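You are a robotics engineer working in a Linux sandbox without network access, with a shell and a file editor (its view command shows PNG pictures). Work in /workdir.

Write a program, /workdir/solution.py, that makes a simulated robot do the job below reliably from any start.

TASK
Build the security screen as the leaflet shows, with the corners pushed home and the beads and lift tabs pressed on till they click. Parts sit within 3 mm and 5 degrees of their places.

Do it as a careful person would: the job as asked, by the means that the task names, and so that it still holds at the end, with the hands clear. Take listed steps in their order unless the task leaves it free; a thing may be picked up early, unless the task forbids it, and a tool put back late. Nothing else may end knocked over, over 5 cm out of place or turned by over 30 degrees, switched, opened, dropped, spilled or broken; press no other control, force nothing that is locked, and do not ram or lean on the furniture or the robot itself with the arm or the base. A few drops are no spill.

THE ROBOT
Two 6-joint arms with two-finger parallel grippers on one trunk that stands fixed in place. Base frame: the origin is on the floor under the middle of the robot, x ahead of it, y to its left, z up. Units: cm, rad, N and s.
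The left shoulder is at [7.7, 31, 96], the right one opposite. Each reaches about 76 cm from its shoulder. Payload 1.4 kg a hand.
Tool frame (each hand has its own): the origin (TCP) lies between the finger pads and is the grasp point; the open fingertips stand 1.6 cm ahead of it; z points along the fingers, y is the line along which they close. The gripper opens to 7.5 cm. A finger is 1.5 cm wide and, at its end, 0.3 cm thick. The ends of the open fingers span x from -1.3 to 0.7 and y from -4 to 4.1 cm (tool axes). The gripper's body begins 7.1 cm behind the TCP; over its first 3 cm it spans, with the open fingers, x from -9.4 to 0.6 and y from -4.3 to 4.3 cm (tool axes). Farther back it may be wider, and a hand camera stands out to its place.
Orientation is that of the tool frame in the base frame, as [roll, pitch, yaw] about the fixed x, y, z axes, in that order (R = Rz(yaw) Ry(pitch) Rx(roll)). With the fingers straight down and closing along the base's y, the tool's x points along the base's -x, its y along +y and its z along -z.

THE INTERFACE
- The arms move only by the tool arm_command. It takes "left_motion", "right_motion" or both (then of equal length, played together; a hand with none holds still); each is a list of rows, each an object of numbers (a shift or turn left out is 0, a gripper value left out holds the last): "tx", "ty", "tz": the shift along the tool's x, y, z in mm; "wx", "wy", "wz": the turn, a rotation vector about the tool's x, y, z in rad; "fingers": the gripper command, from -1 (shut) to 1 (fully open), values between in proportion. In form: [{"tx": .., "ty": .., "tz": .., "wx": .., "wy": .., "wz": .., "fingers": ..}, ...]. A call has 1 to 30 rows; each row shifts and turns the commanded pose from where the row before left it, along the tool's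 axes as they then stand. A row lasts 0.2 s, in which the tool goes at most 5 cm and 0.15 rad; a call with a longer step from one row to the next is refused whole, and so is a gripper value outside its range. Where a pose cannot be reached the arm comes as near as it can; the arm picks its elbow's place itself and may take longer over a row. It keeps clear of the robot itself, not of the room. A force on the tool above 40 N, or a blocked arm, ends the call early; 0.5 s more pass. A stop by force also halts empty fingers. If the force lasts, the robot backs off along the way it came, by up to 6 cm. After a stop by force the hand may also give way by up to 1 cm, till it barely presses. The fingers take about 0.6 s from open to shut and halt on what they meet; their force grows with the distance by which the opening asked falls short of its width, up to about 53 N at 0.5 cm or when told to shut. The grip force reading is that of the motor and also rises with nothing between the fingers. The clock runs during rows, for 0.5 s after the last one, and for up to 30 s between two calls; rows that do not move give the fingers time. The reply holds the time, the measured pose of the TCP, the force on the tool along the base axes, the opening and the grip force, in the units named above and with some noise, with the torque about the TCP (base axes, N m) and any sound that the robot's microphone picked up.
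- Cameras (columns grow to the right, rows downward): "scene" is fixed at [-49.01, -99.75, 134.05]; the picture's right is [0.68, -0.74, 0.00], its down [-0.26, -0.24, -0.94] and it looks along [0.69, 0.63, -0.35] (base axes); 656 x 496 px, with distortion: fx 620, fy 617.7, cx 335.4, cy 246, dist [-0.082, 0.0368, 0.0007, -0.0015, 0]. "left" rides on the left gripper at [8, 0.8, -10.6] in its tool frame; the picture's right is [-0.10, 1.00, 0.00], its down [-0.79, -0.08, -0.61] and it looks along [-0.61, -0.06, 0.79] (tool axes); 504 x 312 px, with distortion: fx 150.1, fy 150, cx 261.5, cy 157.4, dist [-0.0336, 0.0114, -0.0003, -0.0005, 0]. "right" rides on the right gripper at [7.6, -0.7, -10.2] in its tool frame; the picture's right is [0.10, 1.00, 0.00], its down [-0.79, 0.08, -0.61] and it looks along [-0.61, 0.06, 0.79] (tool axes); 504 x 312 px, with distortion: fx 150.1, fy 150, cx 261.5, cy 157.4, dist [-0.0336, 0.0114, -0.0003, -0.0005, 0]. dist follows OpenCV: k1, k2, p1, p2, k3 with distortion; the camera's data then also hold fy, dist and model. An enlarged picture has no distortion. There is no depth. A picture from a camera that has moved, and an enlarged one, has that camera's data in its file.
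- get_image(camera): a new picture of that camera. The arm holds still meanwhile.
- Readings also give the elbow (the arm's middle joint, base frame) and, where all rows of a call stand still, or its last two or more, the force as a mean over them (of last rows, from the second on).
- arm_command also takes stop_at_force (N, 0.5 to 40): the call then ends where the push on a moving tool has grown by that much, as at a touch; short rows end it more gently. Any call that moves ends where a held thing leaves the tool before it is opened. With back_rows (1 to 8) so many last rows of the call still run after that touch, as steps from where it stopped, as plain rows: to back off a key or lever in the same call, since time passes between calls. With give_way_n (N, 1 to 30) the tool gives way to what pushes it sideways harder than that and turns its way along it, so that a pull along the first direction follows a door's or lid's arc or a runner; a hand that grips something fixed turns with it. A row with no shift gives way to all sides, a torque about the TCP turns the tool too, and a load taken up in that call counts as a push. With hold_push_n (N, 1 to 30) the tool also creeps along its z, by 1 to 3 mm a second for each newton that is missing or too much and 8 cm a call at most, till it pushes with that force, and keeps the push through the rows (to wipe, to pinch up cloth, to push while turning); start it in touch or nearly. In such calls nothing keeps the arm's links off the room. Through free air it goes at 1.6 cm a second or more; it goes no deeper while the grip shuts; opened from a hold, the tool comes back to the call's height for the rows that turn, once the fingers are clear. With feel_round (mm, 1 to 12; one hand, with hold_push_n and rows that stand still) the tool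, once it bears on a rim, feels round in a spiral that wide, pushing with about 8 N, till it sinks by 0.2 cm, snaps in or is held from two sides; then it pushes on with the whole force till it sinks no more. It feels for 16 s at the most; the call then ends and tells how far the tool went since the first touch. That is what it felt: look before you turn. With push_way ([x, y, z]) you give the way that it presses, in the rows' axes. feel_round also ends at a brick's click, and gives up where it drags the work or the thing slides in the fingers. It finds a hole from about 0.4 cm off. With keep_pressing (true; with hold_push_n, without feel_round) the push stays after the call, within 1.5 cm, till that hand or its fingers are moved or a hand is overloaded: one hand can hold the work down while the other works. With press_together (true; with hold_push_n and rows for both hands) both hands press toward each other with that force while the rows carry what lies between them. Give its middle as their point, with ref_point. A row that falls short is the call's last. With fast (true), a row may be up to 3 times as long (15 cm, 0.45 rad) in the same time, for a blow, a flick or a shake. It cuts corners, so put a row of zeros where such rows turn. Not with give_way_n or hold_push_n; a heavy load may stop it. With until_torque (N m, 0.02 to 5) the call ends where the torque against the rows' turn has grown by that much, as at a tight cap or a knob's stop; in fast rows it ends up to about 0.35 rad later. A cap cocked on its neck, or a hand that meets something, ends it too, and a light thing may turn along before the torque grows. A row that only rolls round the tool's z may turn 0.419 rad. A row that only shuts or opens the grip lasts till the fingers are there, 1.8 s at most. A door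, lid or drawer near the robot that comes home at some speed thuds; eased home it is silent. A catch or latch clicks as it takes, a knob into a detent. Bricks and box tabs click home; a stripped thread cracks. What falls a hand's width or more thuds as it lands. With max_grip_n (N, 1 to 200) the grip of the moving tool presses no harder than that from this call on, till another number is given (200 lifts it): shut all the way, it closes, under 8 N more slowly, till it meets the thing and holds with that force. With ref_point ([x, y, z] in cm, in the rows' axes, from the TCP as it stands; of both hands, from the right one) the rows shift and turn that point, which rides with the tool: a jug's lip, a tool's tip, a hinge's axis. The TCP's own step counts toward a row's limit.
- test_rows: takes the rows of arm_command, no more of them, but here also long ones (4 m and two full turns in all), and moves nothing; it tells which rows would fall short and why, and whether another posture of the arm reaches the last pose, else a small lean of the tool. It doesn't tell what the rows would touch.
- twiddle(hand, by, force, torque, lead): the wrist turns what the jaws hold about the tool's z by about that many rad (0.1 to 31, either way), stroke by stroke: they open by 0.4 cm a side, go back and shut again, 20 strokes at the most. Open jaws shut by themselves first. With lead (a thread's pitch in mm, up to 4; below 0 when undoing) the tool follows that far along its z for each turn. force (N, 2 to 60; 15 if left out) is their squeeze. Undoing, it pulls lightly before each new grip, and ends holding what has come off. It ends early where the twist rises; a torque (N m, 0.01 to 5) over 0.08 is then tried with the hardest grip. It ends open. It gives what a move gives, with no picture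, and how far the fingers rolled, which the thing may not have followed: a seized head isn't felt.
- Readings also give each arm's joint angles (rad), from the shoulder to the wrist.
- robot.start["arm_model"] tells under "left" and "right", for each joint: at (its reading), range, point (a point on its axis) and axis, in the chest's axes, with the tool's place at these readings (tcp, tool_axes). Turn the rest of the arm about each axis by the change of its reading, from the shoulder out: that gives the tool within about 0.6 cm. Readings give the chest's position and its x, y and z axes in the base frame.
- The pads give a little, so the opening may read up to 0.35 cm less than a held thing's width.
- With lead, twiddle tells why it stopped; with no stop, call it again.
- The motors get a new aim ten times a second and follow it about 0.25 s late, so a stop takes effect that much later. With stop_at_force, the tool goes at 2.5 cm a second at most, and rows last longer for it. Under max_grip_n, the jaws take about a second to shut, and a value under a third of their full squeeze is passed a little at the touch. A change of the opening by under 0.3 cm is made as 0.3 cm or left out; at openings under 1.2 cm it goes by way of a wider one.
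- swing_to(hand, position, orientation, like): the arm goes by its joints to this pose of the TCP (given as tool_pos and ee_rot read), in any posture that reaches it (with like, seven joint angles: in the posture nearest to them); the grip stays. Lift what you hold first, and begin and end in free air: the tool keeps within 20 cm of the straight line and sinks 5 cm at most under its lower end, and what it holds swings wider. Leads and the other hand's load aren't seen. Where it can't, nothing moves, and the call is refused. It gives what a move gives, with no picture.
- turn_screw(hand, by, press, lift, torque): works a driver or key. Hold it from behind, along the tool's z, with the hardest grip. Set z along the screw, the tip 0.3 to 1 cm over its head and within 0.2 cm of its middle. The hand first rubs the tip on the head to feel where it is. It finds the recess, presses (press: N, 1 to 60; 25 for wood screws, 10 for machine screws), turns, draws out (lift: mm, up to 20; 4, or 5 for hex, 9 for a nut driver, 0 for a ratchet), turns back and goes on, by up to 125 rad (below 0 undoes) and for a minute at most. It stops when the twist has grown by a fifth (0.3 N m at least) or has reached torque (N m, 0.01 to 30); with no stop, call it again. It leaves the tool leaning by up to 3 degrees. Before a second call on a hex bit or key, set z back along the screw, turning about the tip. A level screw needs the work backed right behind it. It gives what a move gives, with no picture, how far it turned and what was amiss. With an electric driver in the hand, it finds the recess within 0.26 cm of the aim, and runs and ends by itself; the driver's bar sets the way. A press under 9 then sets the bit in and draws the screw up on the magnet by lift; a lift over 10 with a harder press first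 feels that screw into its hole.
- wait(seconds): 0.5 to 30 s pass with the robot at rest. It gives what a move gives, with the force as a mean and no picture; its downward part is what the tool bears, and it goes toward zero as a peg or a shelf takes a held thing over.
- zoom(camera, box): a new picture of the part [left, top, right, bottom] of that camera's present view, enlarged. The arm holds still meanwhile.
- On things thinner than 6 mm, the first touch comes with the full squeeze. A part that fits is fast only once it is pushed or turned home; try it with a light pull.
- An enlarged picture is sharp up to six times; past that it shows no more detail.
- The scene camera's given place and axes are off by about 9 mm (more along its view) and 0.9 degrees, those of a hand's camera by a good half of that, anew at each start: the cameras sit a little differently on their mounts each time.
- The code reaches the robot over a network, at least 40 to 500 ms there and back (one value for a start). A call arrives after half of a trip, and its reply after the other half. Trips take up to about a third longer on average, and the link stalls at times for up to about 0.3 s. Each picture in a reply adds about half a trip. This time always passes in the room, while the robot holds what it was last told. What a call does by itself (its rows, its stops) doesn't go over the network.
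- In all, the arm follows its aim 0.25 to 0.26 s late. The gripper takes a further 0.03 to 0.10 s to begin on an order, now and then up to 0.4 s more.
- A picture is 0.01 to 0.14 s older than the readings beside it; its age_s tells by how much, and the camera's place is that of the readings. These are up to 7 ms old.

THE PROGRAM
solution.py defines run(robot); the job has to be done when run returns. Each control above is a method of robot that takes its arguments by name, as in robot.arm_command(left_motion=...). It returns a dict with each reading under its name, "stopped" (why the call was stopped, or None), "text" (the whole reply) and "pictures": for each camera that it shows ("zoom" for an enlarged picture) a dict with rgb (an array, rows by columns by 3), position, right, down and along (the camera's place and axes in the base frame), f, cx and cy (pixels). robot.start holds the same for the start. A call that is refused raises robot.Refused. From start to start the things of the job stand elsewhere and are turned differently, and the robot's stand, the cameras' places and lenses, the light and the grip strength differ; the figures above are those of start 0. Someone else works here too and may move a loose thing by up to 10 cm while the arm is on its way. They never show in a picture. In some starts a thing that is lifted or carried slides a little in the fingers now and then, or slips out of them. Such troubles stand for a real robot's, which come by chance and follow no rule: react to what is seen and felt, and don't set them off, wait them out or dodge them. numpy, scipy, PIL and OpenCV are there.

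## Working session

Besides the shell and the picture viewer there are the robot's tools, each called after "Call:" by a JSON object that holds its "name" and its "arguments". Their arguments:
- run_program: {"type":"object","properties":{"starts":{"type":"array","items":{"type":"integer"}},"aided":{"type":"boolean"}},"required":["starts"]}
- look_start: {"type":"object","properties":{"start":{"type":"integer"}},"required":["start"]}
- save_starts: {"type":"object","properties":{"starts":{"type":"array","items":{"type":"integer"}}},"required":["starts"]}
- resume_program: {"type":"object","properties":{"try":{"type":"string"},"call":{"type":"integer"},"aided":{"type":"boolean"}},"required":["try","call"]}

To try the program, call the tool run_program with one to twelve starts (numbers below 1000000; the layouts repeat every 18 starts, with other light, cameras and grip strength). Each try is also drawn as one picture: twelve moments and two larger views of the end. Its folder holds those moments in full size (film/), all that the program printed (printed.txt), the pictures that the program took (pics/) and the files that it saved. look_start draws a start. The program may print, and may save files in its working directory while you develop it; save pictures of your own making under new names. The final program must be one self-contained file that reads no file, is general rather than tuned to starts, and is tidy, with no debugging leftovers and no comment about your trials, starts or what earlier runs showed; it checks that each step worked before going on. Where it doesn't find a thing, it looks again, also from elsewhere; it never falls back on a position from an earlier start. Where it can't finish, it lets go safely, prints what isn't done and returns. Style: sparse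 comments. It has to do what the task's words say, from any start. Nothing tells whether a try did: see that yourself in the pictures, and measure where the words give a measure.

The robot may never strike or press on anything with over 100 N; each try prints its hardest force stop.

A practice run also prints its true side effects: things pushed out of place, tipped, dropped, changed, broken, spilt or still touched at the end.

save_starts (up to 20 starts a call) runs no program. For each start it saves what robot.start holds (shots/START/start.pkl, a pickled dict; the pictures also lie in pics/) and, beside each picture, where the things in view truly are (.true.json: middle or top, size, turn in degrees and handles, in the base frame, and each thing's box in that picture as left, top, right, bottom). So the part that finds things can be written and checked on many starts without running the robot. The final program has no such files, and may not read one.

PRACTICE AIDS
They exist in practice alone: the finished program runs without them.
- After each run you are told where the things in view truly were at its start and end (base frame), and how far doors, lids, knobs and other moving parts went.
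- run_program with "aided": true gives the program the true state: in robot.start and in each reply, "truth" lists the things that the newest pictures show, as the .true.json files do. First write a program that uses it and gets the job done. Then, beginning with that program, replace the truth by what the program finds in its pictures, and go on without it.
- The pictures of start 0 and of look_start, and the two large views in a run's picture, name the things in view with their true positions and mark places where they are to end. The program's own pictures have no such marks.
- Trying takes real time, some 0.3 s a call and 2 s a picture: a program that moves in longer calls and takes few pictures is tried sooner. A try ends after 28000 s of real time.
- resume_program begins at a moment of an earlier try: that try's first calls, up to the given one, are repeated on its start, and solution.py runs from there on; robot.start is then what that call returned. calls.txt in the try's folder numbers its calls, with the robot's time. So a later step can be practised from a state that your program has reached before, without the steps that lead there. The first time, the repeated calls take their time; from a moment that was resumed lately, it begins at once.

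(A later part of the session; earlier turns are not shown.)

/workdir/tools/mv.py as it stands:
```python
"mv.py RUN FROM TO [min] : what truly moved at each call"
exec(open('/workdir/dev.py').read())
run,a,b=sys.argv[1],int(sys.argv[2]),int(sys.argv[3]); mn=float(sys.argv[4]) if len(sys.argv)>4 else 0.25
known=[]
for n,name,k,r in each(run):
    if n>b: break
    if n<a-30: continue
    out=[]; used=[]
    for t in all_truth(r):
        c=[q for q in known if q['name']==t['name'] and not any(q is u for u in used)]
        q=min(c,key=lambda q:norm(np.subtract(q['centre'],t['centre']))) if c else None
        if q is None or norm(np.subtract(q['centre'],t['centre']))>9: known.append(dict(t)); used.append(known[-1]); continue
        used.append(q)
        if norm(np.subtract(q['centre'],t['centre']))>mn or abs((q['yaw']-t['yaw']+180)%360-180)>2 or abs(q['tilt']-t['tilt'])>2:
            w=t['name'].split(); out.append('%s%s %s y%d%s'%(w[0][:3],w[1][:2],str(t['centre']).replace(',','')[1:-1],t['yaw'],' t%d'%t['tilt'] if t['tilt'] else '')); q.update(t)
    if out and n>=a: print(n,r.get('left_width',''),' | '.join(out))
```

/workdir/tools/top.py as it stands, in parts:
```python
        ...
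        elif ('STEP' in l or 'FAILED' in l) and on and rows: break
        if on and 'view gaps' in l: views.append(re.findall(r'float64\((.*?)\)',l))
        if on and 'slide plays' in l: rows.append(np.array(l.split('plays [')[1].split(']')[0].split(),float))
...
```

View /workdir/v/a.jpg

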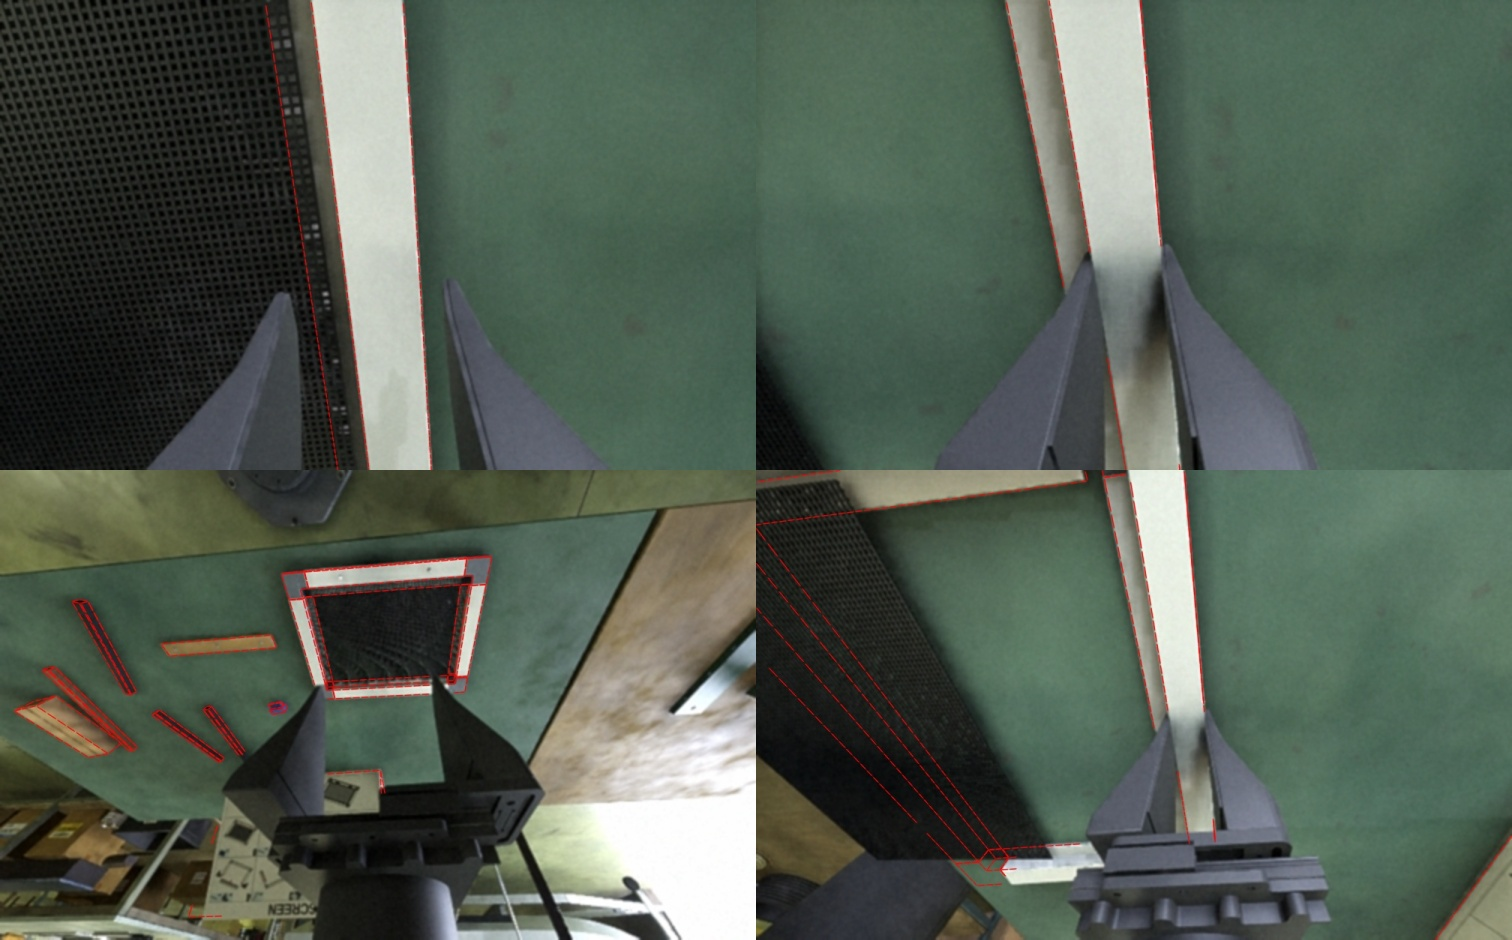

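```bash
cd /workdir && (python3 tools/beads.py 030_start67 030_start72 030_start84 > /tmp/b1 & python3 tools/beads.py 030_start69 030_start71 > /tmp/b2; wait); cat /tmp/b1 /tmp/b2 | sed 's/-0\.0 /0 /g; s/0\.0 /0 /g'
```

```text
67 lef 1200 (0.5 0.3 z0.5 t3) (-0.1 0 z0.5 t2) (-0.1 0 z0.5 t2) (0.1 0 z0.2) dz 0.01 F -0.8 n 3 [0.13]
67 rig 1248 (-0.2 0.3 z0.9 t3) (0 0.2 z0.5 t3) (0.1 0.2 z0.5 t3) (0 0.8 z-0.0) dz -0.06 F -0.7 n 7 [-0.02]
67 rig 1363 (-0.1 0.8 z0.9 t4) (-0.1 0.7 z0.8 t4) (0.1 0.5 z0.7 t4) (0.1 0.5 z-0.0) dz -0.01 F 0 n 7 [0.01]
67 rig 1477 (-0.2 0.3 z1.0 t4) (0.2 0 z1.0 t4) (0.3 0 z1.0 t4) (0 0 z0.2) dz 0.05 F -1.0 n 5 [0.03]
67 bot 1563 (0.7 0.3 z0.9 t2) (0.5 0.1 z0.8 t2) (0.4 0 z0.7 t2) (0.4 0 z-0.0) dz -0.02 F 0.2 n 7 [-0.13]
67 bot 1673 (0.7 0.2 z0.8 t2) (0.5 0.1 z0.9 t2) (0.4 0 z0.7 t2) (0.4 0 z-0.0) dz -0.04 F -0.6 n 7 [-0.09]
72 lef 1259 (0.1 0.2 z0.5 t3) (-0.1 0.2 z0.5 t3) (-0.2 0 z0.5 t3) (0 0 z0.2) dz 0.01 F -3.2 n 4 [0.2]
72 rig 1315 (-0.2 0.2 z0.5 t3) (0.2 0 z0.7 t3) (0.2 0 z0.5 t3) (0 0 z0.2) dz -0.04 F -0.6 n 4 [0.16]
72 bot 1401 (-0.1 1.2 z0.8 t2) (0 0.9 z0.5 t2) (0.2 0.7 z0.5 t2) (0.1 0.7 z-0.0) dz -0.04 F 2.0 n 7 [0.04]
72 bot 1534 (-0.3 0.4 z0.8 t89) (-0.3 0.3 z0.5 t89) (0.2 0 z0.5 t89) (0.2 0 z0 t90) dz -0.07 F 2.2 n 7 [-0.05]
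72 bot 1650 (-0.4 0.5 z0.5 t89) (-0.3 0.5 z0.5 t90) (0.1 0.2 z0.5 t89) (0.1 0 z0 t90) dz -0.03 F -3.4 n 7 [-0.09]
84 lef 1194 (0.2 0.3 z0.5 t3) (-0.2 0.1 z0.5 t3) (-0.3 0 z0.5 t3) (-0.2 0 z0.2) dz -0.01 F -0.3 n 3 [0.14]
84 rig 1247 (-0.2 0.1 z0.7 t3) (0 0.1 z0.7 t3) (0.3 -0.1 z0.7 t3) (-0.1 0 z0.2) dz -0.00 F -1.6 n 4 [0.06]
84 bot 1429 (0.3 0.3 z0.8 t3) (0.1 0.1 z0.5 t2) (0 0.1 z0.5 t3) (0 0 z0.2) dz 0.02 F 1.0 n 4 [0.09]
84 top 1508 (-0.4 0.3 z0.9 t2) (-0.2 0 z0.8 t2) (-0.1 0 z0.7 t2) (0 0 z0.2) dz -0.04 F 0 n 4 [0.13]
69 lef 1036 (0.1 0.2 z0.7 t3) (-0.1 0.1 z0.5 t3) (-0.2 0 z0.5 t3) (0 0 z0.2) dz 0.01 F 1.3 n 6 [0.19]
69 rig 1117 (-0.2 0.3 z0.7 t3) (0 0.2 z0.5 t3) (0.2 0.2 z0.5 t3) (0.1 0.6 z-0.0) dz -0.04 F -0.6 n 7 [0.05]
69 rig 1247 (-0.2 0.8 z0.8 t3) (0 0.6 z0.5 t3) (0.2 0.6 z0.7 t3) (0.2 0.6 z-0.0) dz 0.05 F -0.2 n 7 [-0.02]
69 rig 1369 (-0.2 1.0 z0.8 t3) (0.2 0.7 z0.5 t3) (0.2 0.6 z0.5 t3) (0.1 0.6 z-0.0) dz -0.05 F -0.3 n 7 [0.03]
69 rig 1479 (-0.1 0.9 z0.8 t3) (-0.1 0.7 z0.5 t4) (0.3 0.5 z0.7 t3) (0.2 0.5 z-0.0) dz 0.02 F -0.5 n 7 [-0.02]
69 rig 1732 (-0.1 0.4 z0.8 t3) (0 0.3 z0.5 t3) (0.1 0.1 z0.5 t3) (0 0.1 z0.2) dz -0.04 F -0.7 n 4 [0.13]
69 bot 1812 (-0.1 0.3 z0.5 t2) (0.1 0 z0.7 t2) (0.2 -0.1 z0.5 t2) (0 0 z0.2) dz 0.03 F -2.2 n 4 [0.07]
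69 top 1889 (0.4 0.3 z0.8 t3) (0.3 0.2 z0.7 t3) (-0.3 -0.1 z0.5 t2) (-0.3 -0.1 z0.2) dz -0.06 F -1.2 n 7 [0.07]
69 top 2000 (0.2 0.2 z0.8 t2) (0.1 0.1 z0.7 t2) (-0.1 0 z0.7 t2) (0 0 z0.2) dz 0.03 F -0.3 n 5 [0.06]
71 lef 957 (0.1 0.3 z0.8 t3) (-0.2 0.2 z0.5 t3) (-0.2 0 z0.5 t3) (-0.1 0 z0.2) dz -0.06 F -1.3 n 4 [0.19]
71 rig 1006 (-0.2 0.2 z0.7 t3) (0.1 0.1 z0.7 t3) (0.2 -0.1 z0.5 t3) (0 0 z0.2) dz -0.00 F 1.7 n 5 [0.15]
71 bot 1090 (-0.1 0.3 z0.7 t2) (0.1 0.1 z0.5 t2) (0.2 0 z0.5 t2) (-0.1 0 z0.2) dz 0.01 F -2.8 n 5 [0.07]
71 top 1141 (0.4 0.3 z1.0 t2) (0.1 0 z0.9 t2) (0.1 0 z0.9 t2) (0 0 z0.2) dz 0.06 F -0.4 n 4 [0.02]
```

```bash
cd /workdir && python3 tools/mv.py 030_start69 1112 1200 0.12 | cut -c1-200; tools/lg 030_start69 1105 1200 "hover|settle|touch|take_out" 90 | head -14; echo; python3 tools/mv.py 030_start67 1245 1320 0.12 | cut -c1-200
```

```text
1112 1.0 shocl 39.8 14.3 76.6 y-180
1116 1.0 shocl 39.3 14.6 76.4 y180 t3
1117 1.0 shocl 39.5 14.6 75.7 y180 t3
1118 1.0 shocl 39.7 14.5 75.6 y180 t3
1119 1.0 shocl 39.8 14.4 75.6 y-180 t3
1122 1.6 secme 39.8 25.5 74.4 y89 | shosc 39.7 12.7 74.7 y0 | scrco 31.9 13.7 74.7 y-1 | scrco 47.6 13.8 74.7 y91 | shocl 39.8 14.3 75.0 y180
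1178 1.0 shocl 39.8 14.5 75.1 y-180 t1
1180 1.0 shocl 39.8 14.4 78.5 y-180 t1
1181 1.0 shocl 48.2 1.1 79.7 y172 t1
1182 1.0 shocl 48.1 1.2 79.5 y172
1184 1.0 shocl 48.1 0.9 77.2 y172 t1
1185 1.0 shocl 48.1 1.0 76.4 y172 t1
1186 0.97 shocl 48.2 0.9 76.2 y172 t1
1187 0.97 shocl 48.3 0.8 76.3 y172 t1
1188 0.97 shocl 48.3 0.8 75.9 y172 t1
1189 0.97 shocl 48.2 0.9 75.3 y172 t1
1190 0.97 shocl 48.2 0.9 74.6 y172 t1
[1107 1001] hover right bead [0,0,1.90] 0.20
[1108 1003] settle [-0.01 -0.06 0.11 0.39 -0.14 -0.03] push [0.12 -0.44 0.45]
[1111 1003] hover right bead [0,0,1.50] 0.15
[1112 1004] settle [0.06 0.08 0.07 -0.24 -0.12 0.34] push [0.59 -0.44 -2.48]
[1116 1006] settle [-0.11 0.01 -0.15 0.21 0.15 -0.25] push [-0. -0.26 -0.83]
[1117 1007] settle [-0.03 -0.01 -0.01 0.11 0.27 -0.11] push [0.54 -0.55 -1.93]
[1121 1010] settle [-0.01 0.05 -0.04 -0.01 0.16 -0.03] push [0.36 -0.41 -0.56]
[1123 1013] touch left [39.64 14.33 75.75]
[1131 1020] settle [0.16 -0.06 0.09 -0.23 -0.47 0.1 ] push [0.08 0.17 0.66]
[1140 1029] touch left [33.66 14.35 75.75]
[1147 1035] settle [-0.02 0.02 -0.02 0.23 -0.1 -0.2 ] push [-0.1 -0.32 -1.73]
[1156 1044] touch left [45.66 14.32 75.75]
[1164 1051] settle [0.06 0.02 -0.01 0.03 -0.14 0.16] push [-0.05 -0.33 -0.3 ]
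[1173 1060] take_out right bead

1246 1.02 shocl 39.7 24.5 76.8 y-1 t3
1247 1.02 shocl 39.4 24.5 76.5 y-1 t3
1248 1.02 shocl 39.5 24.5 75.9 y0 t3
1249 1.02 shocl 39.7 24.4 75.6 y0 t3
1250 1.02 shocl 39.8 24.3 75.7 y0 t3
1252 1.62 shosc 39.7 22.6 74.7 y-1 | scrco 47.5 23.7 74.7 y90 | scrco 31.8 23.8 74.7 y-2 | shocl 39.7 24.4 75.0 y-1
1311 0.98 secme 39.6 35.4 74.4 y89 | scrco 31.7 23.9 74.7 y-1 | shocl 39.7 24.4 78.5 y-1 t1
1313 0.98 shocl 50.9 11.0 79.7 y18
1315 0.98 shocl 50.7 11.1 76.9 y18
1316 0.98 shocl 50.8 11.0 76.6 y18
1317 0.98 shocl 50.7 11.1 76.0 y18
1318 0.98 shocl 50.8 11.1 75.7 y18
1319 0.98 shocl 50.9 11.1 75.5 y18
1320 0.98 shocl 50.8 11.1 75.0 y19
```

```bash
cd /workdir && python3 tools/mv.py 030_start72 1400 1740 0.3 | grep -vE "^[0-9]+ [0-9.]* loncl [0-9. ]*y-?[0-9]+( t[0-9]+)?$" | cut -c1-170; python3 tools/mv.py 030_start72 1455 1495 0.3 | cut -c1-70 | tr '\n' ';'; tools/lg 030_start72 1400 1740 "take_out|set_aside|forget" 90 | tr '\n' ' '; echo; python3 tools/mv.py 030_start67 1722 1740 0.12 | cut -c1-170;  tools/lg 030_start67 1722 1745 "." 130 | grep -v "fit left" | head
```

```text
1463 1.06 loncl 34.1 -9.6 76.8 y-76 t91
1464 1.06 loncl 34.1 -9.5 76.2 y-76 t91
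1465 1.06 loncl 34.2 -9.8 76.2 y-76 t91
1466 1.06 loncl 34.1 -9.7 75.5 y-76 t91
1468 1.06 loncl 34.1 -9.6 74.6 y-76 t91
1511 1.08 loncl 33.9 -9.4 77.8 y-76 t90
1593 1.06 stubo 31.5 25.7 74.9 y-91 | scrco 32.5 14.3 74.7 y0
1707 2.5 stubo 31.2 25.7 74.9 y-90 | secme 40.4 25.7 74.4 y90 | scrco 32.4 37.1 74.7 y-91 | loncl 32.2 25.6 75.0 y-90 t90
1714 6.4 scrco 32.1 14.3 74.7 y1
1715 6.4 stubo 30.9 25.7 74.9 y-90 | loncl 31.9 25.7 75.0 y-90 t90
1716 6.4 scrco 32.0 37.1 74.7 y-92
1718 2.48 secme 41.1 25.8 74.4 y90
1723 6.4 scrco 31.8 14.3 74.7 y1 | loncl 32.3 25.7 74.9 y-90 t60
1724 6.4 stubo 29.6 25.8 74.9 y-90 | scrco 30.8 14.3 74.7 y1 | scrco 30.7 37.1 74.7 y-91 | loncl 31.7 25.8 74.6 y-90 t7
1457 1.06 loncl 32.8 25.6 75.0 y-90 t91;1459 1.06 loncl 33.1 25.6 78.6 y-90 t91;1463 1.06 loncl 34.1 -9.6 76.8 y-76 t91;1464 1.06 loncl 34.1 -9.5 76.2 y-76 t91;1465 1.06 loncl 34.2 -9.8 76.2 y-76 t91;1466 1.06 loncl 34.1 -9.7 75.5 y-76 t91;1468 1.06 loncl 34.1 -9.6 74.6 y-76 t91;[1451 1868] take_out bottom bead [1459 1879] set_aside left [1473 1900] forget <brown bead [34.1 -9.5]> [1587 2080] take_out bottom bead [1595 2091] set_aside left [1609 2113] forget <brown bead [50.3 50. ]> [1701 2236] take_out bottom bead [1739 2288] forget <brown bead [35.9 25.8]> 
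1729 0.99 loncl 31.8 35.2 75.0 y89
1731 0.0 loncl 31.9 35.3 75.0 y89
[1722 1537] press 28.0 off [-0.06 0.15 0.01 0.54 0.03 0.09] push [0.67 -0.71 -23.89] w 0.21
[1723 1539] press 0.5 off [-0.21 0.08 -0.03 0.47 0.56 -0.03] push [0.28 0.17 -0.39] w 0.21
[1724 1540] take_out bottom bead
[1727 1543] settle [-0.12 0.04 -0.02 0.2 -0. 0.01] push [0.38 -0.76 -2.21]
[1728 1545] settle [-0.02 0.02 0.05 -0.19 0.34 -0.01] push [0.61 -0.92 -2.85]
[1731 1548] reply: stopped in row 5 (left hand): the held thing left the tool; the commanded pose is now the measured one ['stoppe
[1731 1548] FAILED 17 the left arm was stopped
[1731 1548] recover
[1731 1548] forget <brown bead [32.1 35.4]>
[1731 1548] vantage left .. []
```

```bash
cd /workdir && tools/lg 030_start84 1526 1550 "." 150 | head -30; python3 tools/mv.py 030_start84 1526 1547 0.12 | cut -c1-170; ls runs/030_start84/ov | tail -8 | tr '\n' ' '; ls runs/030_start84/ck | tail -2
```

```text
[1526 1682] truth studded bottom rail [29.4, 35.1, 74.9] -91.0 0 | mine [29.29 35.34 74.95] -91.1 0.0
[1526 1682] truth screen corner stake [30.7, 46.4, 74.7] -90.0 0 | mine [30.62 46.65 74.7 ] -90.8 0.0
[1526 1682] truth screen corner stake [30.3, 23.8, 74.7] -1.0 0 | mine [30.17 24. 74.7 ] -1.6 0.0
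[1526 1682] truth short screen rail [38.5, 47.4, 74.7] 180.0 0 | mine [38.43 47.58 74.7 ] 178.7 0.0
[1526 1682] truth short screen rail [38.1, 22.6, 74.7] 0.0 0 | mine [37.94 22.74 74.7 ] -1.1 0.0
[1526 1682] truth plain top rail [47.2, 35.0, 74.7] 89.0 0 | mine [47.02 34.98 74.7 ] 88.6 0.0
[1526 1682] truth screen corner stake [46.3, 46.3, 74.7] 179.0 0 | mine [46.2 46.3 74.7] 178.7 0.0
[1526 1682] truth screen corner stake [45.9, 23.7, 74.7] 89.0 0 | mine [45.67 23.67 74.7 ] 89.8 0.0
[1526 1682] truth security mesh panel [38.2, 35.1, 74.4] 89.0 0 | mine [38.19 35.16 74.35] -91.1 0.0
[1526 1682] truth short clamping bead [38.4, 46.4, 75.1] 179.0 0 | mine [38.4 46.58 75.05] 178.7 0.0
[1526 1682] truth short clamping bead [38.1, 23.6, 75.1] 0.0 0 | mine [37.96 23.74 75.05] -1.1 0.0
[1526 1682] truth long clamping bead [30.4, 35.1, 75.1] 89.0 0 | mine [30.29 35.32 75.05] -91.1 0.0
[1526 1682] truth long clamping bead [46.2, 35.0, 75.1] -91.0 0 | mine [46.02 35.01 75.05] 88.6 0.0
[1526 1682] === STEP 19 fit_tab ('left tab',) cpu 85
[1526 1682] stand_up <tab [32.6 -7.8]>
[1526 1682] pick right <tab [32.6 -7.8]> grip(w2.8 c0.3 at [0. 1.1 1.1] tilt 75)
[1531 1691] fit right [-0.08 -0.05 -0.08 -0.41 0.15 0.01]
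[1531 1691] agree tab 0.80 32
[1532 1693] settle [0.08 0.16 0.13 0.62 -0.17 -0.11] push [0.67 -0.53 -0.85]
[1536 1697] settle [0.03 -0.07 0.02 -0.21 -0.18 0.1 ] push [0.09 0.58 -0.86]
[1539 1700] fit right [-0.01 -0.04 -0.01 0.07 -0. 0.02]
[1545 1707] fit right [-0.08 0.03 0.04 -0.13 -0.07 0.34] tab [-0.14 -0.02 0.02 -0.44 0.19 0.21]
[1545 1707] agree tab 0.29 25
[1545 1707] fit right [-0.01 0. -0. -0.01 -0.06 0.05] tab [-0.08 0.07 -0.02 -0.15 -0.11 -0.02]
[1545 1707] agree tab 0.35 26
[1545 1707] fit right [-0.01 0. -0. -0.01 -0.04 0.02] tab [-0.38 -0.03 -0.05 -0.46 0.03 0.71]
[1545 1707] agree tab 0.35 26
[1545 1707] fit right [-0.01 0. -0. -0.01 -0.05 0.03] tab [-0.1 0.05 -0.03 -0.22 -0.1 0.13]
[1545 1707] agree tab 0.35 26
[1545 1707] forget <tab [26.7 -3.7]>
1537 0.4 lifta 32.6 -8.2 74.8 y-143 t90
1540 0.4 lifta 32.7 -8.0 78.4 y-143 t90
1541 0.4 lifta 26.9 -4.1 78.9 y-134 t29
1546 0.4 lifta 26.8 -4.2 78.9 y-134 t29
1506_l_1.jpg 1506_l_2.jpg 1516_l_0.jpg 1531_r_0.jpg 1531_r_1.jpg 1539_r_0.jpg 1545_r_0.jpg 1545_r_1.jpg 1526_s19.pkl
1545_fail.pkl
```

```bash
cd /workdir && f(){ tools/lg $1 $2 $3 "overhang|truth sec|view gaps|bear|rubbed" 110 | sed -E 's/truth security mesh panel//; s/\| mine/m/; s/\[np.*//; s/push.*//; s/^\[[0-9]+ [0-9]+\]//' | tr '\n' ' ' | sed 's/view gaps/\n/g'; echo; }; f 030_start74 807 1116;  f 030_start80 878 1159; tools/lg 030_start83 821 921 "view gaps|slide plays|settle" 150 | sed -E 's/np.float64//g; s/ err \[[^]]*\]//'
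```

```text
  [40.8, 25.4, 75.5] 98.0 0 m [39.22 30.17 74.35] -90.7 0.0  
 [0.05 0.02 0.03 -0.03 0.18 0.21 -0.02 0.05] skew -0.22   overhang [-0.93 0.82 -1.48] [0. 0. 0. 0. 0. 0. 1.53 1.8 ]   [40.8, 25.4, 75.5] 98.0 0 m [39.28 30.31 74.35] -90.8 0.0  bear [39.32 30.41 75.57]   rubbed [38.04 31.57 75.37]   
 [0.05 0.14 0.09 -0.07 0.21 0.23 0.06 0.02] skew -0.16   overhang [-0.52 1.9 -2.14] [0. 0. 0.03 1.8 0. 0.03 1.8 0.96]   [39.8, 26.2, 75.3] 94.0 4 m [39.26 30.3 74.35] -90.7 0.0  bear [39.13 30.39 75.43]   rubbed [38.48 32.75 75.26]   
 [0.05 0.18 0.1 0.27 0.24 0.24 -0.02 0.05] skew -0.18   overhang [-0.25 1.9 -1.16] [0. 0. 0. 1.8 0. 0. 1.8 0.45]   [39.5, 27.6, 75.2] 92.0 3 m [39.2 30.3 74.35] -90.9 0.0  bear [39.09 30.47 75.4 ]   rubbed [38.86 32.85 75.27]   
 [0.05 0.19 0.12 0.31 0.24 0.21 -0.02 0.07] skew -0.19   overhang [-0.29 1.54 -2.05] [0. 0. 0. 1.68 0. 0. 1.2 0.54]   [39.5, 28.7, 75.2] 92.0 3 m [39.17 30.3 74.35] -91.0 0.0  bear [38.66 30.49 75.42]   rubbed [38.35 32.5 75.28]   
 [0.04 0.21 0.12 0.42 0.24 0.23 0.01 0.06] skew -0.21   overhang [-0.19 0.72 -1.14] [0. 0. 0. 0.72 0. 0. 0.51 0.3 ]   [39.4, 29.5, 75.1] 92.0 3 m [39.17 30.27 74.35] -91.0 0.0  bear [39.06 30.44 75.4 ]   rubbed [38.85 31.66 75.26]   
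 [0.53 0.26 0.18 0.48 0.29 0.18 -0.02 0.05] skew 0.01   overhang [-0.22 0.08 -1.1 ] [0.03 0. 0.03 0.06 0. 0. 0.03 0.33]   [39.3, 30.2, 75.1] 92.0 3 m [39.13 30.36 74.35] -91.3 0.0  bear [39.02 30.41 75.4 ]   rubbed [38.44 30.62 75.01]   
 [0.54 0.53 0.22 0.76 0.27 0.31 -0.03 0.03] skew -0.03   overhang [0. 0. 0.] [0. 0. 0. 0. 0. 0. 0. 0.]   [39.0, 30.3, 74.4] 91.0 0 m [39.04 30.41 74.35] -91.3 0.0  bear [38.65 30.58 74.54]   rubbed [38.65 30.58 74.54]  
  [41.8, 19.6, 74.9] 90.0 3 m [41.73 20.74 74.35] -89.8 0.0  
 [0.11 0. 0.19 0.02 0.35 0.36 -0.04 0.02] skew -0.34   overhang [0.01 0.85 0.15] [0. 0. 0. 0.69 0. 0. 0.81 0. ]   [41.8, 19.6, 74.9] 90.0 3 m [41.82 20.73 74.35] -89.7 0.0  bear [41.86 20.7 75.18]   rubbed [41.87 22.02 75.06]   
 [0.21 -0.01 0.19 -0. 0.37 0.36 -0.05 0.01] skew -0.29   overhang [0. 0.61 0.16] [0. 0. 0. 0.45 0. 0. 0.57 0. ]   [41.8, 19.8, 74.9] 90.0 3 m [41.83 20.74 74.35] -89.8 0.0  bear [41.73 20.67 75.17]   rubbed [41.82 21.72 75.07]   
 [0.27 -0.01 0.18 -0. 0.37 0.38 -0.04 -0.01] skew -0.27   overhang [0. 0.58 0.16] [0. 0. 0. 0.42 0. 0. 0.54 0. ]   [41.8, 19.9, 74.9] 90.0 3 m [41.83 20.76 74.35] -89.9 0.0  bear [42.09 20.65 75.17]   rubbed [42.14 21.75 75.05]   
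 [0.42 -0.01 0.19 0.01 0.37 0.42 -0.02 0.01] skew -0.22   overhang [0. 0.38 0.12] [0. 0. 0. 0.24 0. 0. 0.33 0. ]   [41.8, 20.0, 74.9] 91.0 3 m [41.83 20.79 74.35] -89.9 0.0  bear [42.06 20.53 75.16]   rubbed [42.04 21.28 75.12]   
 [0.66 -0. 0.19 0.02 0.37 0.65 -0.01 0.05] skew -0.24   overhang [0. 0.43 0.24] [0. 0. 0. 0.24 0. 0. 0.42 0. ]   [41.6, 19.9, 74.9] 90.0 3 m [41.81 20.85 74.35] -89.9 0.0  bear [41.68 20.66 75.15]   rubbed [41.53 22.21 74.61]   
 [0.86 -0. 0.17 0.02 0.38 0.75 0.01 0.04] skew -0.19   overhang [0. 0. 0.] [0. 0. 0. 0. 0. 0. 0. 0.]   [41.7, 20.4, 74.4] 90.0 0 m [41.84 20.91 74.35] -90.0 0.0  bear [41.75 20.54 74.47]   rubbed [41.75 20.54 74.47]    [41.7, 20.4, 74.4] 90.0 0 m [41.77 20.65 74.35] -90.0 0.0 
[829 1161] view gaps [0.02 0.01 0.07 0. 4.17 0.03 3.92 0.02] skew 0.12 [(-0.05), (-0.11)]
[834 1172] settle [0.13 -0.03 0.1 0.22 -0.01 -0.13] push [0.61 -0.54 -1.49]
[835 1174] settle [0.01 0.06 0.03 -0.18 -0.01 0.11] push [0.56 -0.47 -1.6 ]
[848 1194] slide plays [4.18 -0.05 -0.41 3.92 -0.11 0.77] moved 0.00 wig 0 stride 1.47 push [-0.06 -0.32 -1.29]
[852 1197] slide plays [3.63 -0.17 -0.45 3.46 -0.16 -0.52] moved 0.62 wig 0 stride 1.01 push [-0.32 0.02 -1.2 
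[856 1200] slide plays [2.85 -0.36 -0.09 2.57 -0.35 -0.03] moved 0.90 wig 0 stride 0.12 push [-0.19 0.14 -1.43
[860 1204] slide plays [2.44 -0.18 -0.29 2.38 -0.31 -0.68] moved 0.21 wig 0 stride 0.00 push [-0.26 0.22 -1.33]
[864 1207] slide plays [2.37 -0. -0.45 2.38 -0.3 -0.75] moved -0.02 wig 0 stride 0.00 push [-0.3 0.15 -1.07]
[868 1210] slide plays [2.27 0.25 -0.78 2.39 -0.28 -1.03] moved 0.13 wig 1 stride 0.30 push [-0.5 0.26 -1.16]
[872 1213] slide plays [2.21 0.29 -0.8 2.36 -0.31 -0.94] moved -0.06 wig 0 stride 0.30 push [-0.47 0.23 -1.08]
[876 1217] slide plays [2.02 0.34 -0.94 2.27 -0.32 -1.36] moved 0.24 wig 0 stride 0.30 push [-0.85 0.33 -0.96]
[880 1220] slide plays [2. 0.4 -0.93 2.19 -0.3 -1.45] moved 0.16 wig 1 stride 0.30 push [-1.02 0.27 -0.95]
[884 1224] slide plays [2.06 0.41 -0.87 2.19 -0.28 -1.41] moved -0.03 wig 0 stride 0.30 push [-0.94 0.16 -1.08]
[888 1227] slide plays [2.04 0.11 -0.28 2.16 -0.28 -1.67] moved 0.30 wig 1 stride 0.30 push [-1.09 0.19 -1.1 ]
[892 1230] slide plays [2.07 0.18 -0.41 2.15 -0.28 -1.85] moved 0.04 wig 0 stride 0.30 push [-1.15 0.29 -0.88]
[896 1234] slide plays [2.07 0.28 -0.32 2.17 -0.26 -1.76] moved 0.20 wig 1 stride 0.30 push [-1.29 0.25 -1.02]
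[900 1237] slide plays [2.09 0.28 -0.24 2.16 -0.23 -1.97] moved 0.21 wig -1 stride 0.30 push [-1.5 0.29 -0.88]
[904 1240] slide plays [2.07 0.05 0.24 2.16 -0.19 -2.04] moved 0.31 wig 1 stride 0.30 push [-1.4 0.27 -1. ]
[908 1244] slide plays [2.09 0.06 -0. 2.15 -0.2 -2.32] moved 0.16 wig -1 stride 0.30 push [-1.45 0.2 -0.88]
[912 1247] slide plays [2.08 0.01 0.4 1.82 -0. -2.27] moved 0.38 wig 1 stride 0.30 push [-1.2 0.23 -0.92]
```

```bash
cd /workdir && wc -l src/*.py && cat src/m_trim.py src/n_job.py
```

```text
    81 src/a_math.py
    72 src/b_kin.py
   133 src/c_shapes.py
   182 src/d_edges.py
   223 src/e_hand.py
   251 src/f_world.py
   196 src/g_plan.py
    61 src/h_grips.py
   293 src/i_handle.py
   218 src/j_find.py
   303 src/k_build.py
   268 src/l_mesh.py
   181 src/m_trim.py
   104 src/n_job.py
  2566 total


# ---------------------------------------------------------------- beads and tabs

TAB_TRIES = 0.15 * np.array([(0, 0), (0, 0), (1, 0), (-1, 0), (0, 1), (0, -1)])


def tab_grips():
    """By the fin, with the fingertips just above the foot."""
    return grips_at(Body("tab", pose(TOP * UP)), (0, 0, 0), Y_AXIS, 0.34, 1.33, tilts=TILTS[2:6])


def bead_grips(bead):
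    """Those from which the camera sees both ends."""
    places = np.outer((-1, 1), bead.shape.points[:, 0].max() - np.array([8.0, 6.5])).ravel()
    return [grip for place in places for grip in grips_at(bead, (place, 0, 0), Y_AXIS, 1.1, 0.62, 0.3 * abs(place))
            if grip.rel[0, 0] * place > 0]


class Fitter(MeshLayer):
    def take_for(self, seat, part, grips):
        """Brings a part to above the white tube beside its seat, where it shows best."""
        hand, goals = self.world.left, [raised(self.seat_of(seat), 0.6) @ flat(0, 0, turn) for turn in (0, PI)]
        goal = self.take(part, goals, grips, [hand], list(self.parts.values()))[1]
        hand.clicked = False
        self.unsettle(0.1, 0.008)
        self.bring(hand, shifted(goal, -1.6 * ("bead" in seat) * self.seat_of(seat)[:3, 1]), 2.4)
        if "tab" in seat and abs(apply(inv(part.rel), TIP * UP)[0]) > 0.8:
            raise Failed("the tab sits askew in the fingers")

    def leave(self, hand):
        """Lets go of the held part, and looks how it has come to lie."""
        part = hand.held
        hand.set_width(hand.width + 1.4)
        self.world.let_go(hand)
        hand.line(raised(hand.T), 1.2)
        self.world.forget(part)
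        self.find_missing()

    def over_seat(self, seat, offset, slope=0.0):
        """The tool's pose that has the held part that far from its seat."""
        part, goal = self.world.left.held, self.seat_of(seat) @ pose(offset, rot(-slope * Y_AXIS))
        return goal @ flat(0, 0, PI * (goal[:3, 0] @ part.T[:3, 0] < 0)) @ inv(part.rel)

    def hover(self, seat, offset, within):
        hand, part = self.world.left, self.world.left.held
        T = self.over_seat(seat, offset)
        hand.glide(T, 0.5)
        hand.settle(T, within, 4)
        self.world.doubt([part], 0.03, 0.003, lying=False)
        self.unsettle(0.03, 0.002)
        ends = apply(part.T, np.outer((-1, 1), X_AXIS) * part.shape.points[:, 0].max())
        self.world.look(hand, *[around(end, 2.5) for end in ends] if "bead" in seat else [around(part.middle, 3)])

    def lay_bead(self, seat):
        """Dips one end in, clear of the walls, slides it into its corner and lets the other end sink."""
        world, hand = self.world, self.world.left
        bead = self.spare(seat, self.seat_of(seat)[None, :3, 3])
        self.take_for(seat, bead, bead_grips(bead))
        for offset, within in (((0, -1.6, 2.1), 0.3), ((0, 0, 1.9), 0.2), ((0, 0, 1.5), 0.15)):
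            self.hover(seat, offset, within)
        along, inward = self.seat_of(seat)[:3, :2].T
        high = np.sign(hand.T[:3, 0] @ along)
        slope = high * 0.45 / bead.shape.points[:, 0].max()
        for x, y, z, within in ((0.3, 0.3, 1.6, 0.2), (0.25, 0.3, 0.7, 0.15), (-0.1, -0.06, 0.65, 0.08)):
            T = self.over_seat(seat, (high * x, y, z), slope)
            if y > 0:
                hand.glide(T, 0.4)
            hand.settle(T, within, 6, onward=[-high * along, -inward] * (y < 0))
        hand.set_width(hand.width + 0.6)
        hand.held, self.parts[seat] = None, bead
        world.place(bead, raised(self.seat_of(seat), 0.1))
        hand.line(raised(hand.T), 1.2)

    def press_bead(self, seat):
        """Presses a bead till it clicks, unless it is felt to lie on the frame."""
        hand = self.world.left
        for place in (0, -6, 6):
            T = self.touch(hand, apply(self.seat_of(seat), (place, 0, 1.3)))
            if self.press_home(T):
                self.fasten(seat)
            high = hand.T[2, 3] > T[2, 3] + 0.38
            hand.line(raised(hand.T, 3))
            if high or self.done(seat):
                return

    def take_out(self, seat):
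        """Lifts a bead out of its seat, or sweeps it up off the mesh, and lays it on the table, where it shows."""
        world, hand, bead = self.world, self.world.left, self.parts[seat]
        for inward, height, opening in [(0.15, HEIGHT + 0.08, 3.0)] + [(3.2, 0.9, 6.4)] * 3:
            world.place(bead, self.seat_of(seat) @ pose((0, inward, 0.1)))
            grips = grips_at(bead, (0, 0, 0), Y_AXIS, 1.1, height, tilts=TILTS[2:6])
            T = bead.T @ grips[self.effort(hand, grips, bead.T).argmin()].rel
            self.travel(hand, raised(T), opening)
            self.descend(hand, T)
            with suppress(Failed):
                self.close_on(hand, bead, 1.1)
            hand.line(raised(hand.T), 1.0)
            if hand.held:
                del self.parts[seat]
                self.set_aside(hand)
                return self.leave(hand)
        world.forget(bead)
        raise Failed("the %s is not in the frame" % seat)

    def fit_bead(self, seat):
        for _ in range(4):
            if seat not in self.parts:
                self.lay_bead(seat)
            if not self.done(seat):
                self.press_bead(seat)
            if self.done(seat):
                return
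            self.take_out(seat)
        raise Failed("the %s does not click" % seat)

    def press_home(self, T):
        """Presses down at T, harder and harder, until a click is heard."""
        hand = self.world.left
        trim = between(hand.reading_for(hand.T), hand.command) * [1, 1, 0, 1, 1, 1]
        with suppress(Failed):
            for force in (3, 8, 12, 16, 20, 24, 28):
                if not hand.clicked:
                    hand.press(nudged(T, trim), -force * UP)
                    trim += 0.3 * between(hand.T, T) * [1, 1, 0, 1, 1, 1]
        hand.press(hand.T, -0.5 * UP)
        clicked, hand.clicked = hand.clicked, False
        return clicked

    def stand_up(self, tab):
        """Turns a tab that lies on its side or end far enough for it to fall on its foot."""
        axis = unit(np.cross(tab.T[:3, 2], UP))
        base = nudged(tab.T, np.r_[0, 0, 0, 62 * DEG * axis])
        base[2, 3] += TOP + 0.03 - apply(base, tab.shape.points)[:, 2].min()
        grips = all_grips(tab)
        poses, cost = self.free_places(tab, base)
        onward = self.effort(self.world.left, tab_grips(), [resting(tab, T) for T in poses]).min(1).clip(max=8)
        choices = []
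        for hand in self.world.hands:
            now = self.usable(hand, self.fitting(tab, grips), tab.T, [tab])
            if now:
                total = cost + onward + (self.effort(hand, now, poses) + self.effort(hand, now, tab.T)).min(1)
                choices += [(total[i], i, hand, now) for i in np.argsort(total)[:40] if total[i] < np.inf]
        for _, i, hand, now in sorted(choices, key=lambda choice: choice[0]):
            grip = self.best_way(tab, hand, now, [poses[i]])[1]
            if grip:
                self.pick(hand, tab, grip)
                self.bring(hand, poses[i])
                self.lower(hand, poses[i])
                return self.leave(hand)
        turning = [g for g in grips if -0.45 < (base @ g.rel)[2, 0] * -1 < 0.68]
        self.relay(tab, [(hand, turning) for hand in self.world.hands])

    def fit_tab(self, seat):
        hand, place = self.world.left, self.seat_of(seat)[None, :3, 3]
        if self.done(seat):
            return
        self.parts.pop(seat, None)
        for _ in range(5):
            tab = self.spare(seat, place)
            if tab.T[2, 2] > 0.9:
                break
            self.stand_up(tab)
        else:
            raise Failed("a tab does not stand up")
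        self.take_for(seat, tab, tab_grips())
        for x, y in TAB_TRIES:
            for height, within in ((1.8, 0.15), (0.9, 0.06)):
                self.hover(seat, (x, y, height), within)
            hand.settle(self.over_seat(seat, (x, y, 0.65)), 0.04, 8)
            T = self.over_seat(seat, (x, y, 0.1))
            hand.glide(T, 0.2)
            if self.press_home(T):
                hand.set_width(hand.width + 1.2)
                hand.held, self.parts[seat] = None, tab
                self.fasten(seat)
                return hand.line(raised(hand.T))
            hand.line(raised(hand.T, 2.5), 0.8)
            self.unsettle(0.2, 0.01)
            self.check_load(hand)
        raise Failed("the %s does not click" % seat)


# ---------------------------------------------------------------- the job

class Job(Fitter):
    def empty(self, hand):
        """Lays down what the hand holds, unless it is the mesh, and lifts the hand clear."""
        world, body = self.world, hand.held
        if body:
            if hand.width < hand.grip_width - 0.5:
                hand.held = None
                for member in set(body.group) & set(world.bodies):
                    world.forget(member)
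            elif body.name == "mesh":
                hand.line(raised(hand.T, max(0, TOP + 7 - body.points[:, 2].min())), 0.6)
            else:
                if body.points[:, 2].min() > TOP + 0.3:
                    self.set_aside(hand)
                hand.set_width(hand.width + 1.2)
                world.let_go(hand)
        if hand.T[2, 3] < TOP + 5:
            hand.line(raised(hand.T), 1.0)

    def review(self):
        """Tells from where the parts lie which seats are taken."""
        self.parts = {}
        for seat, (name, _, anchor) in SEATS.items():
            for body in self.world.named(name):
                if seat not in self.parts and body not in self.parts.values() and anchor in [None, *self.parts]:
                    self.parts[seat], body.riders = body, []
                    if not self.seated(seat):
                        del self.parts[seat]
                    elif body.fast:
                        self.fasten(seat)

    def seated(self, seat):
        """Whether a part is in its seat, or lined up in front of it."""
        part, anchor = self.parts[seat], SEATS[seat].anchor
        for joint in {(seat, anchor), (anchor, seat)} & set(JOINTS):
            return self.engaged(joint) or (abs(self.play(*joint) - (RUN_UP, 0, 0)) < (1.2, 0.8, 0.15)).all()
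        turns = FLIPS if seat == "mesh" else [flat(0, 0, turn) for turn in (0, PI * (seat not in SIDES))]
        misses = np.array([between(self.seat_of(seat), part.T @ turn) for turn in turns]).reshape(-1, 2, 3)
        return (norm(misses) < (8 if seat in SIDES else 1.5, 0.3)).all(1).any()

    def recover(self):
        for hand in self.world.hands:
            self.empty(hand)
        self.find_missing()
        self.review()
        if self.parts and not self.world.right.held:
            self.view_frame(0.5)
            self.review()

    def steps(self):
        return [(self.lay_rail, "bottom rail"), *[(self.fit_corner, seat) for seat in CORNERS[:2]],
                (self.fit_side, "left rail"), (self.fit_side, "right rail"),
                (self.lay_rail, "top rail"), *[step for seat in CORNERS[2:] for step in ((self.draw_back,), (self.fit_corner, seat))],
                (self.fit_top,), (self.square_up,), (self.lay_mesh,), (self.seat_mesh,), (self.square_up,),
                *[(self.fit_bead, seat) for seat in SEATS if "bead" in seat],
                (self.fit_tab, "left tab"), (self.fit_tab, "right tab"), (self.square_up,)]

    def perform(self, step, *seat):
        self.find_missing()
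        step(*seat)

    def work(self):
        """Goes through the steps; after a mishap it takes stock and goes on with what is left."""
        mishaps = Counter()
        while sum(mishaps.values()) < 25 and max(mishaps.values(), default=0) < 8:
            step = None
            try:
                if mishaps:
                    self.recover()
                else:
                    self.survey()
                for step in self.steps():
                    self.perform(*step)
                return True
            except Failed as mishap:
                print("Taking stock, since %s." % mishap)
                mishaps[step] += 1
        return False

    def withdraw(self, hand):
        self.empty(hand)
        if hand.held:
            self.bring(hand, self.mesh_home, 6.5)
            self.lower(hand, self.mesh_home)
            hand.set_width(3.0)
            self.world.place(hand.held, self.mesh_home)
            hand.held = None
            hand.line(raised(hand.T, 13))
        self.park(hand)


def run(robot):
    cv2.setNumThreads(1)
    job = Job(World(robot))
    built = job.work()
    for hand in job.world.hands:
        with suppress(Failed):
            job.withdraw(hand)
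    missing = [seat for seat in SEATS if seat not in job.parts or seat not in SIDES + CORNERS and not job.done(seat)]
    print("The screen is built." if built else "Not done: " + (", ".join(missing) or "pushing the corners home"))
```

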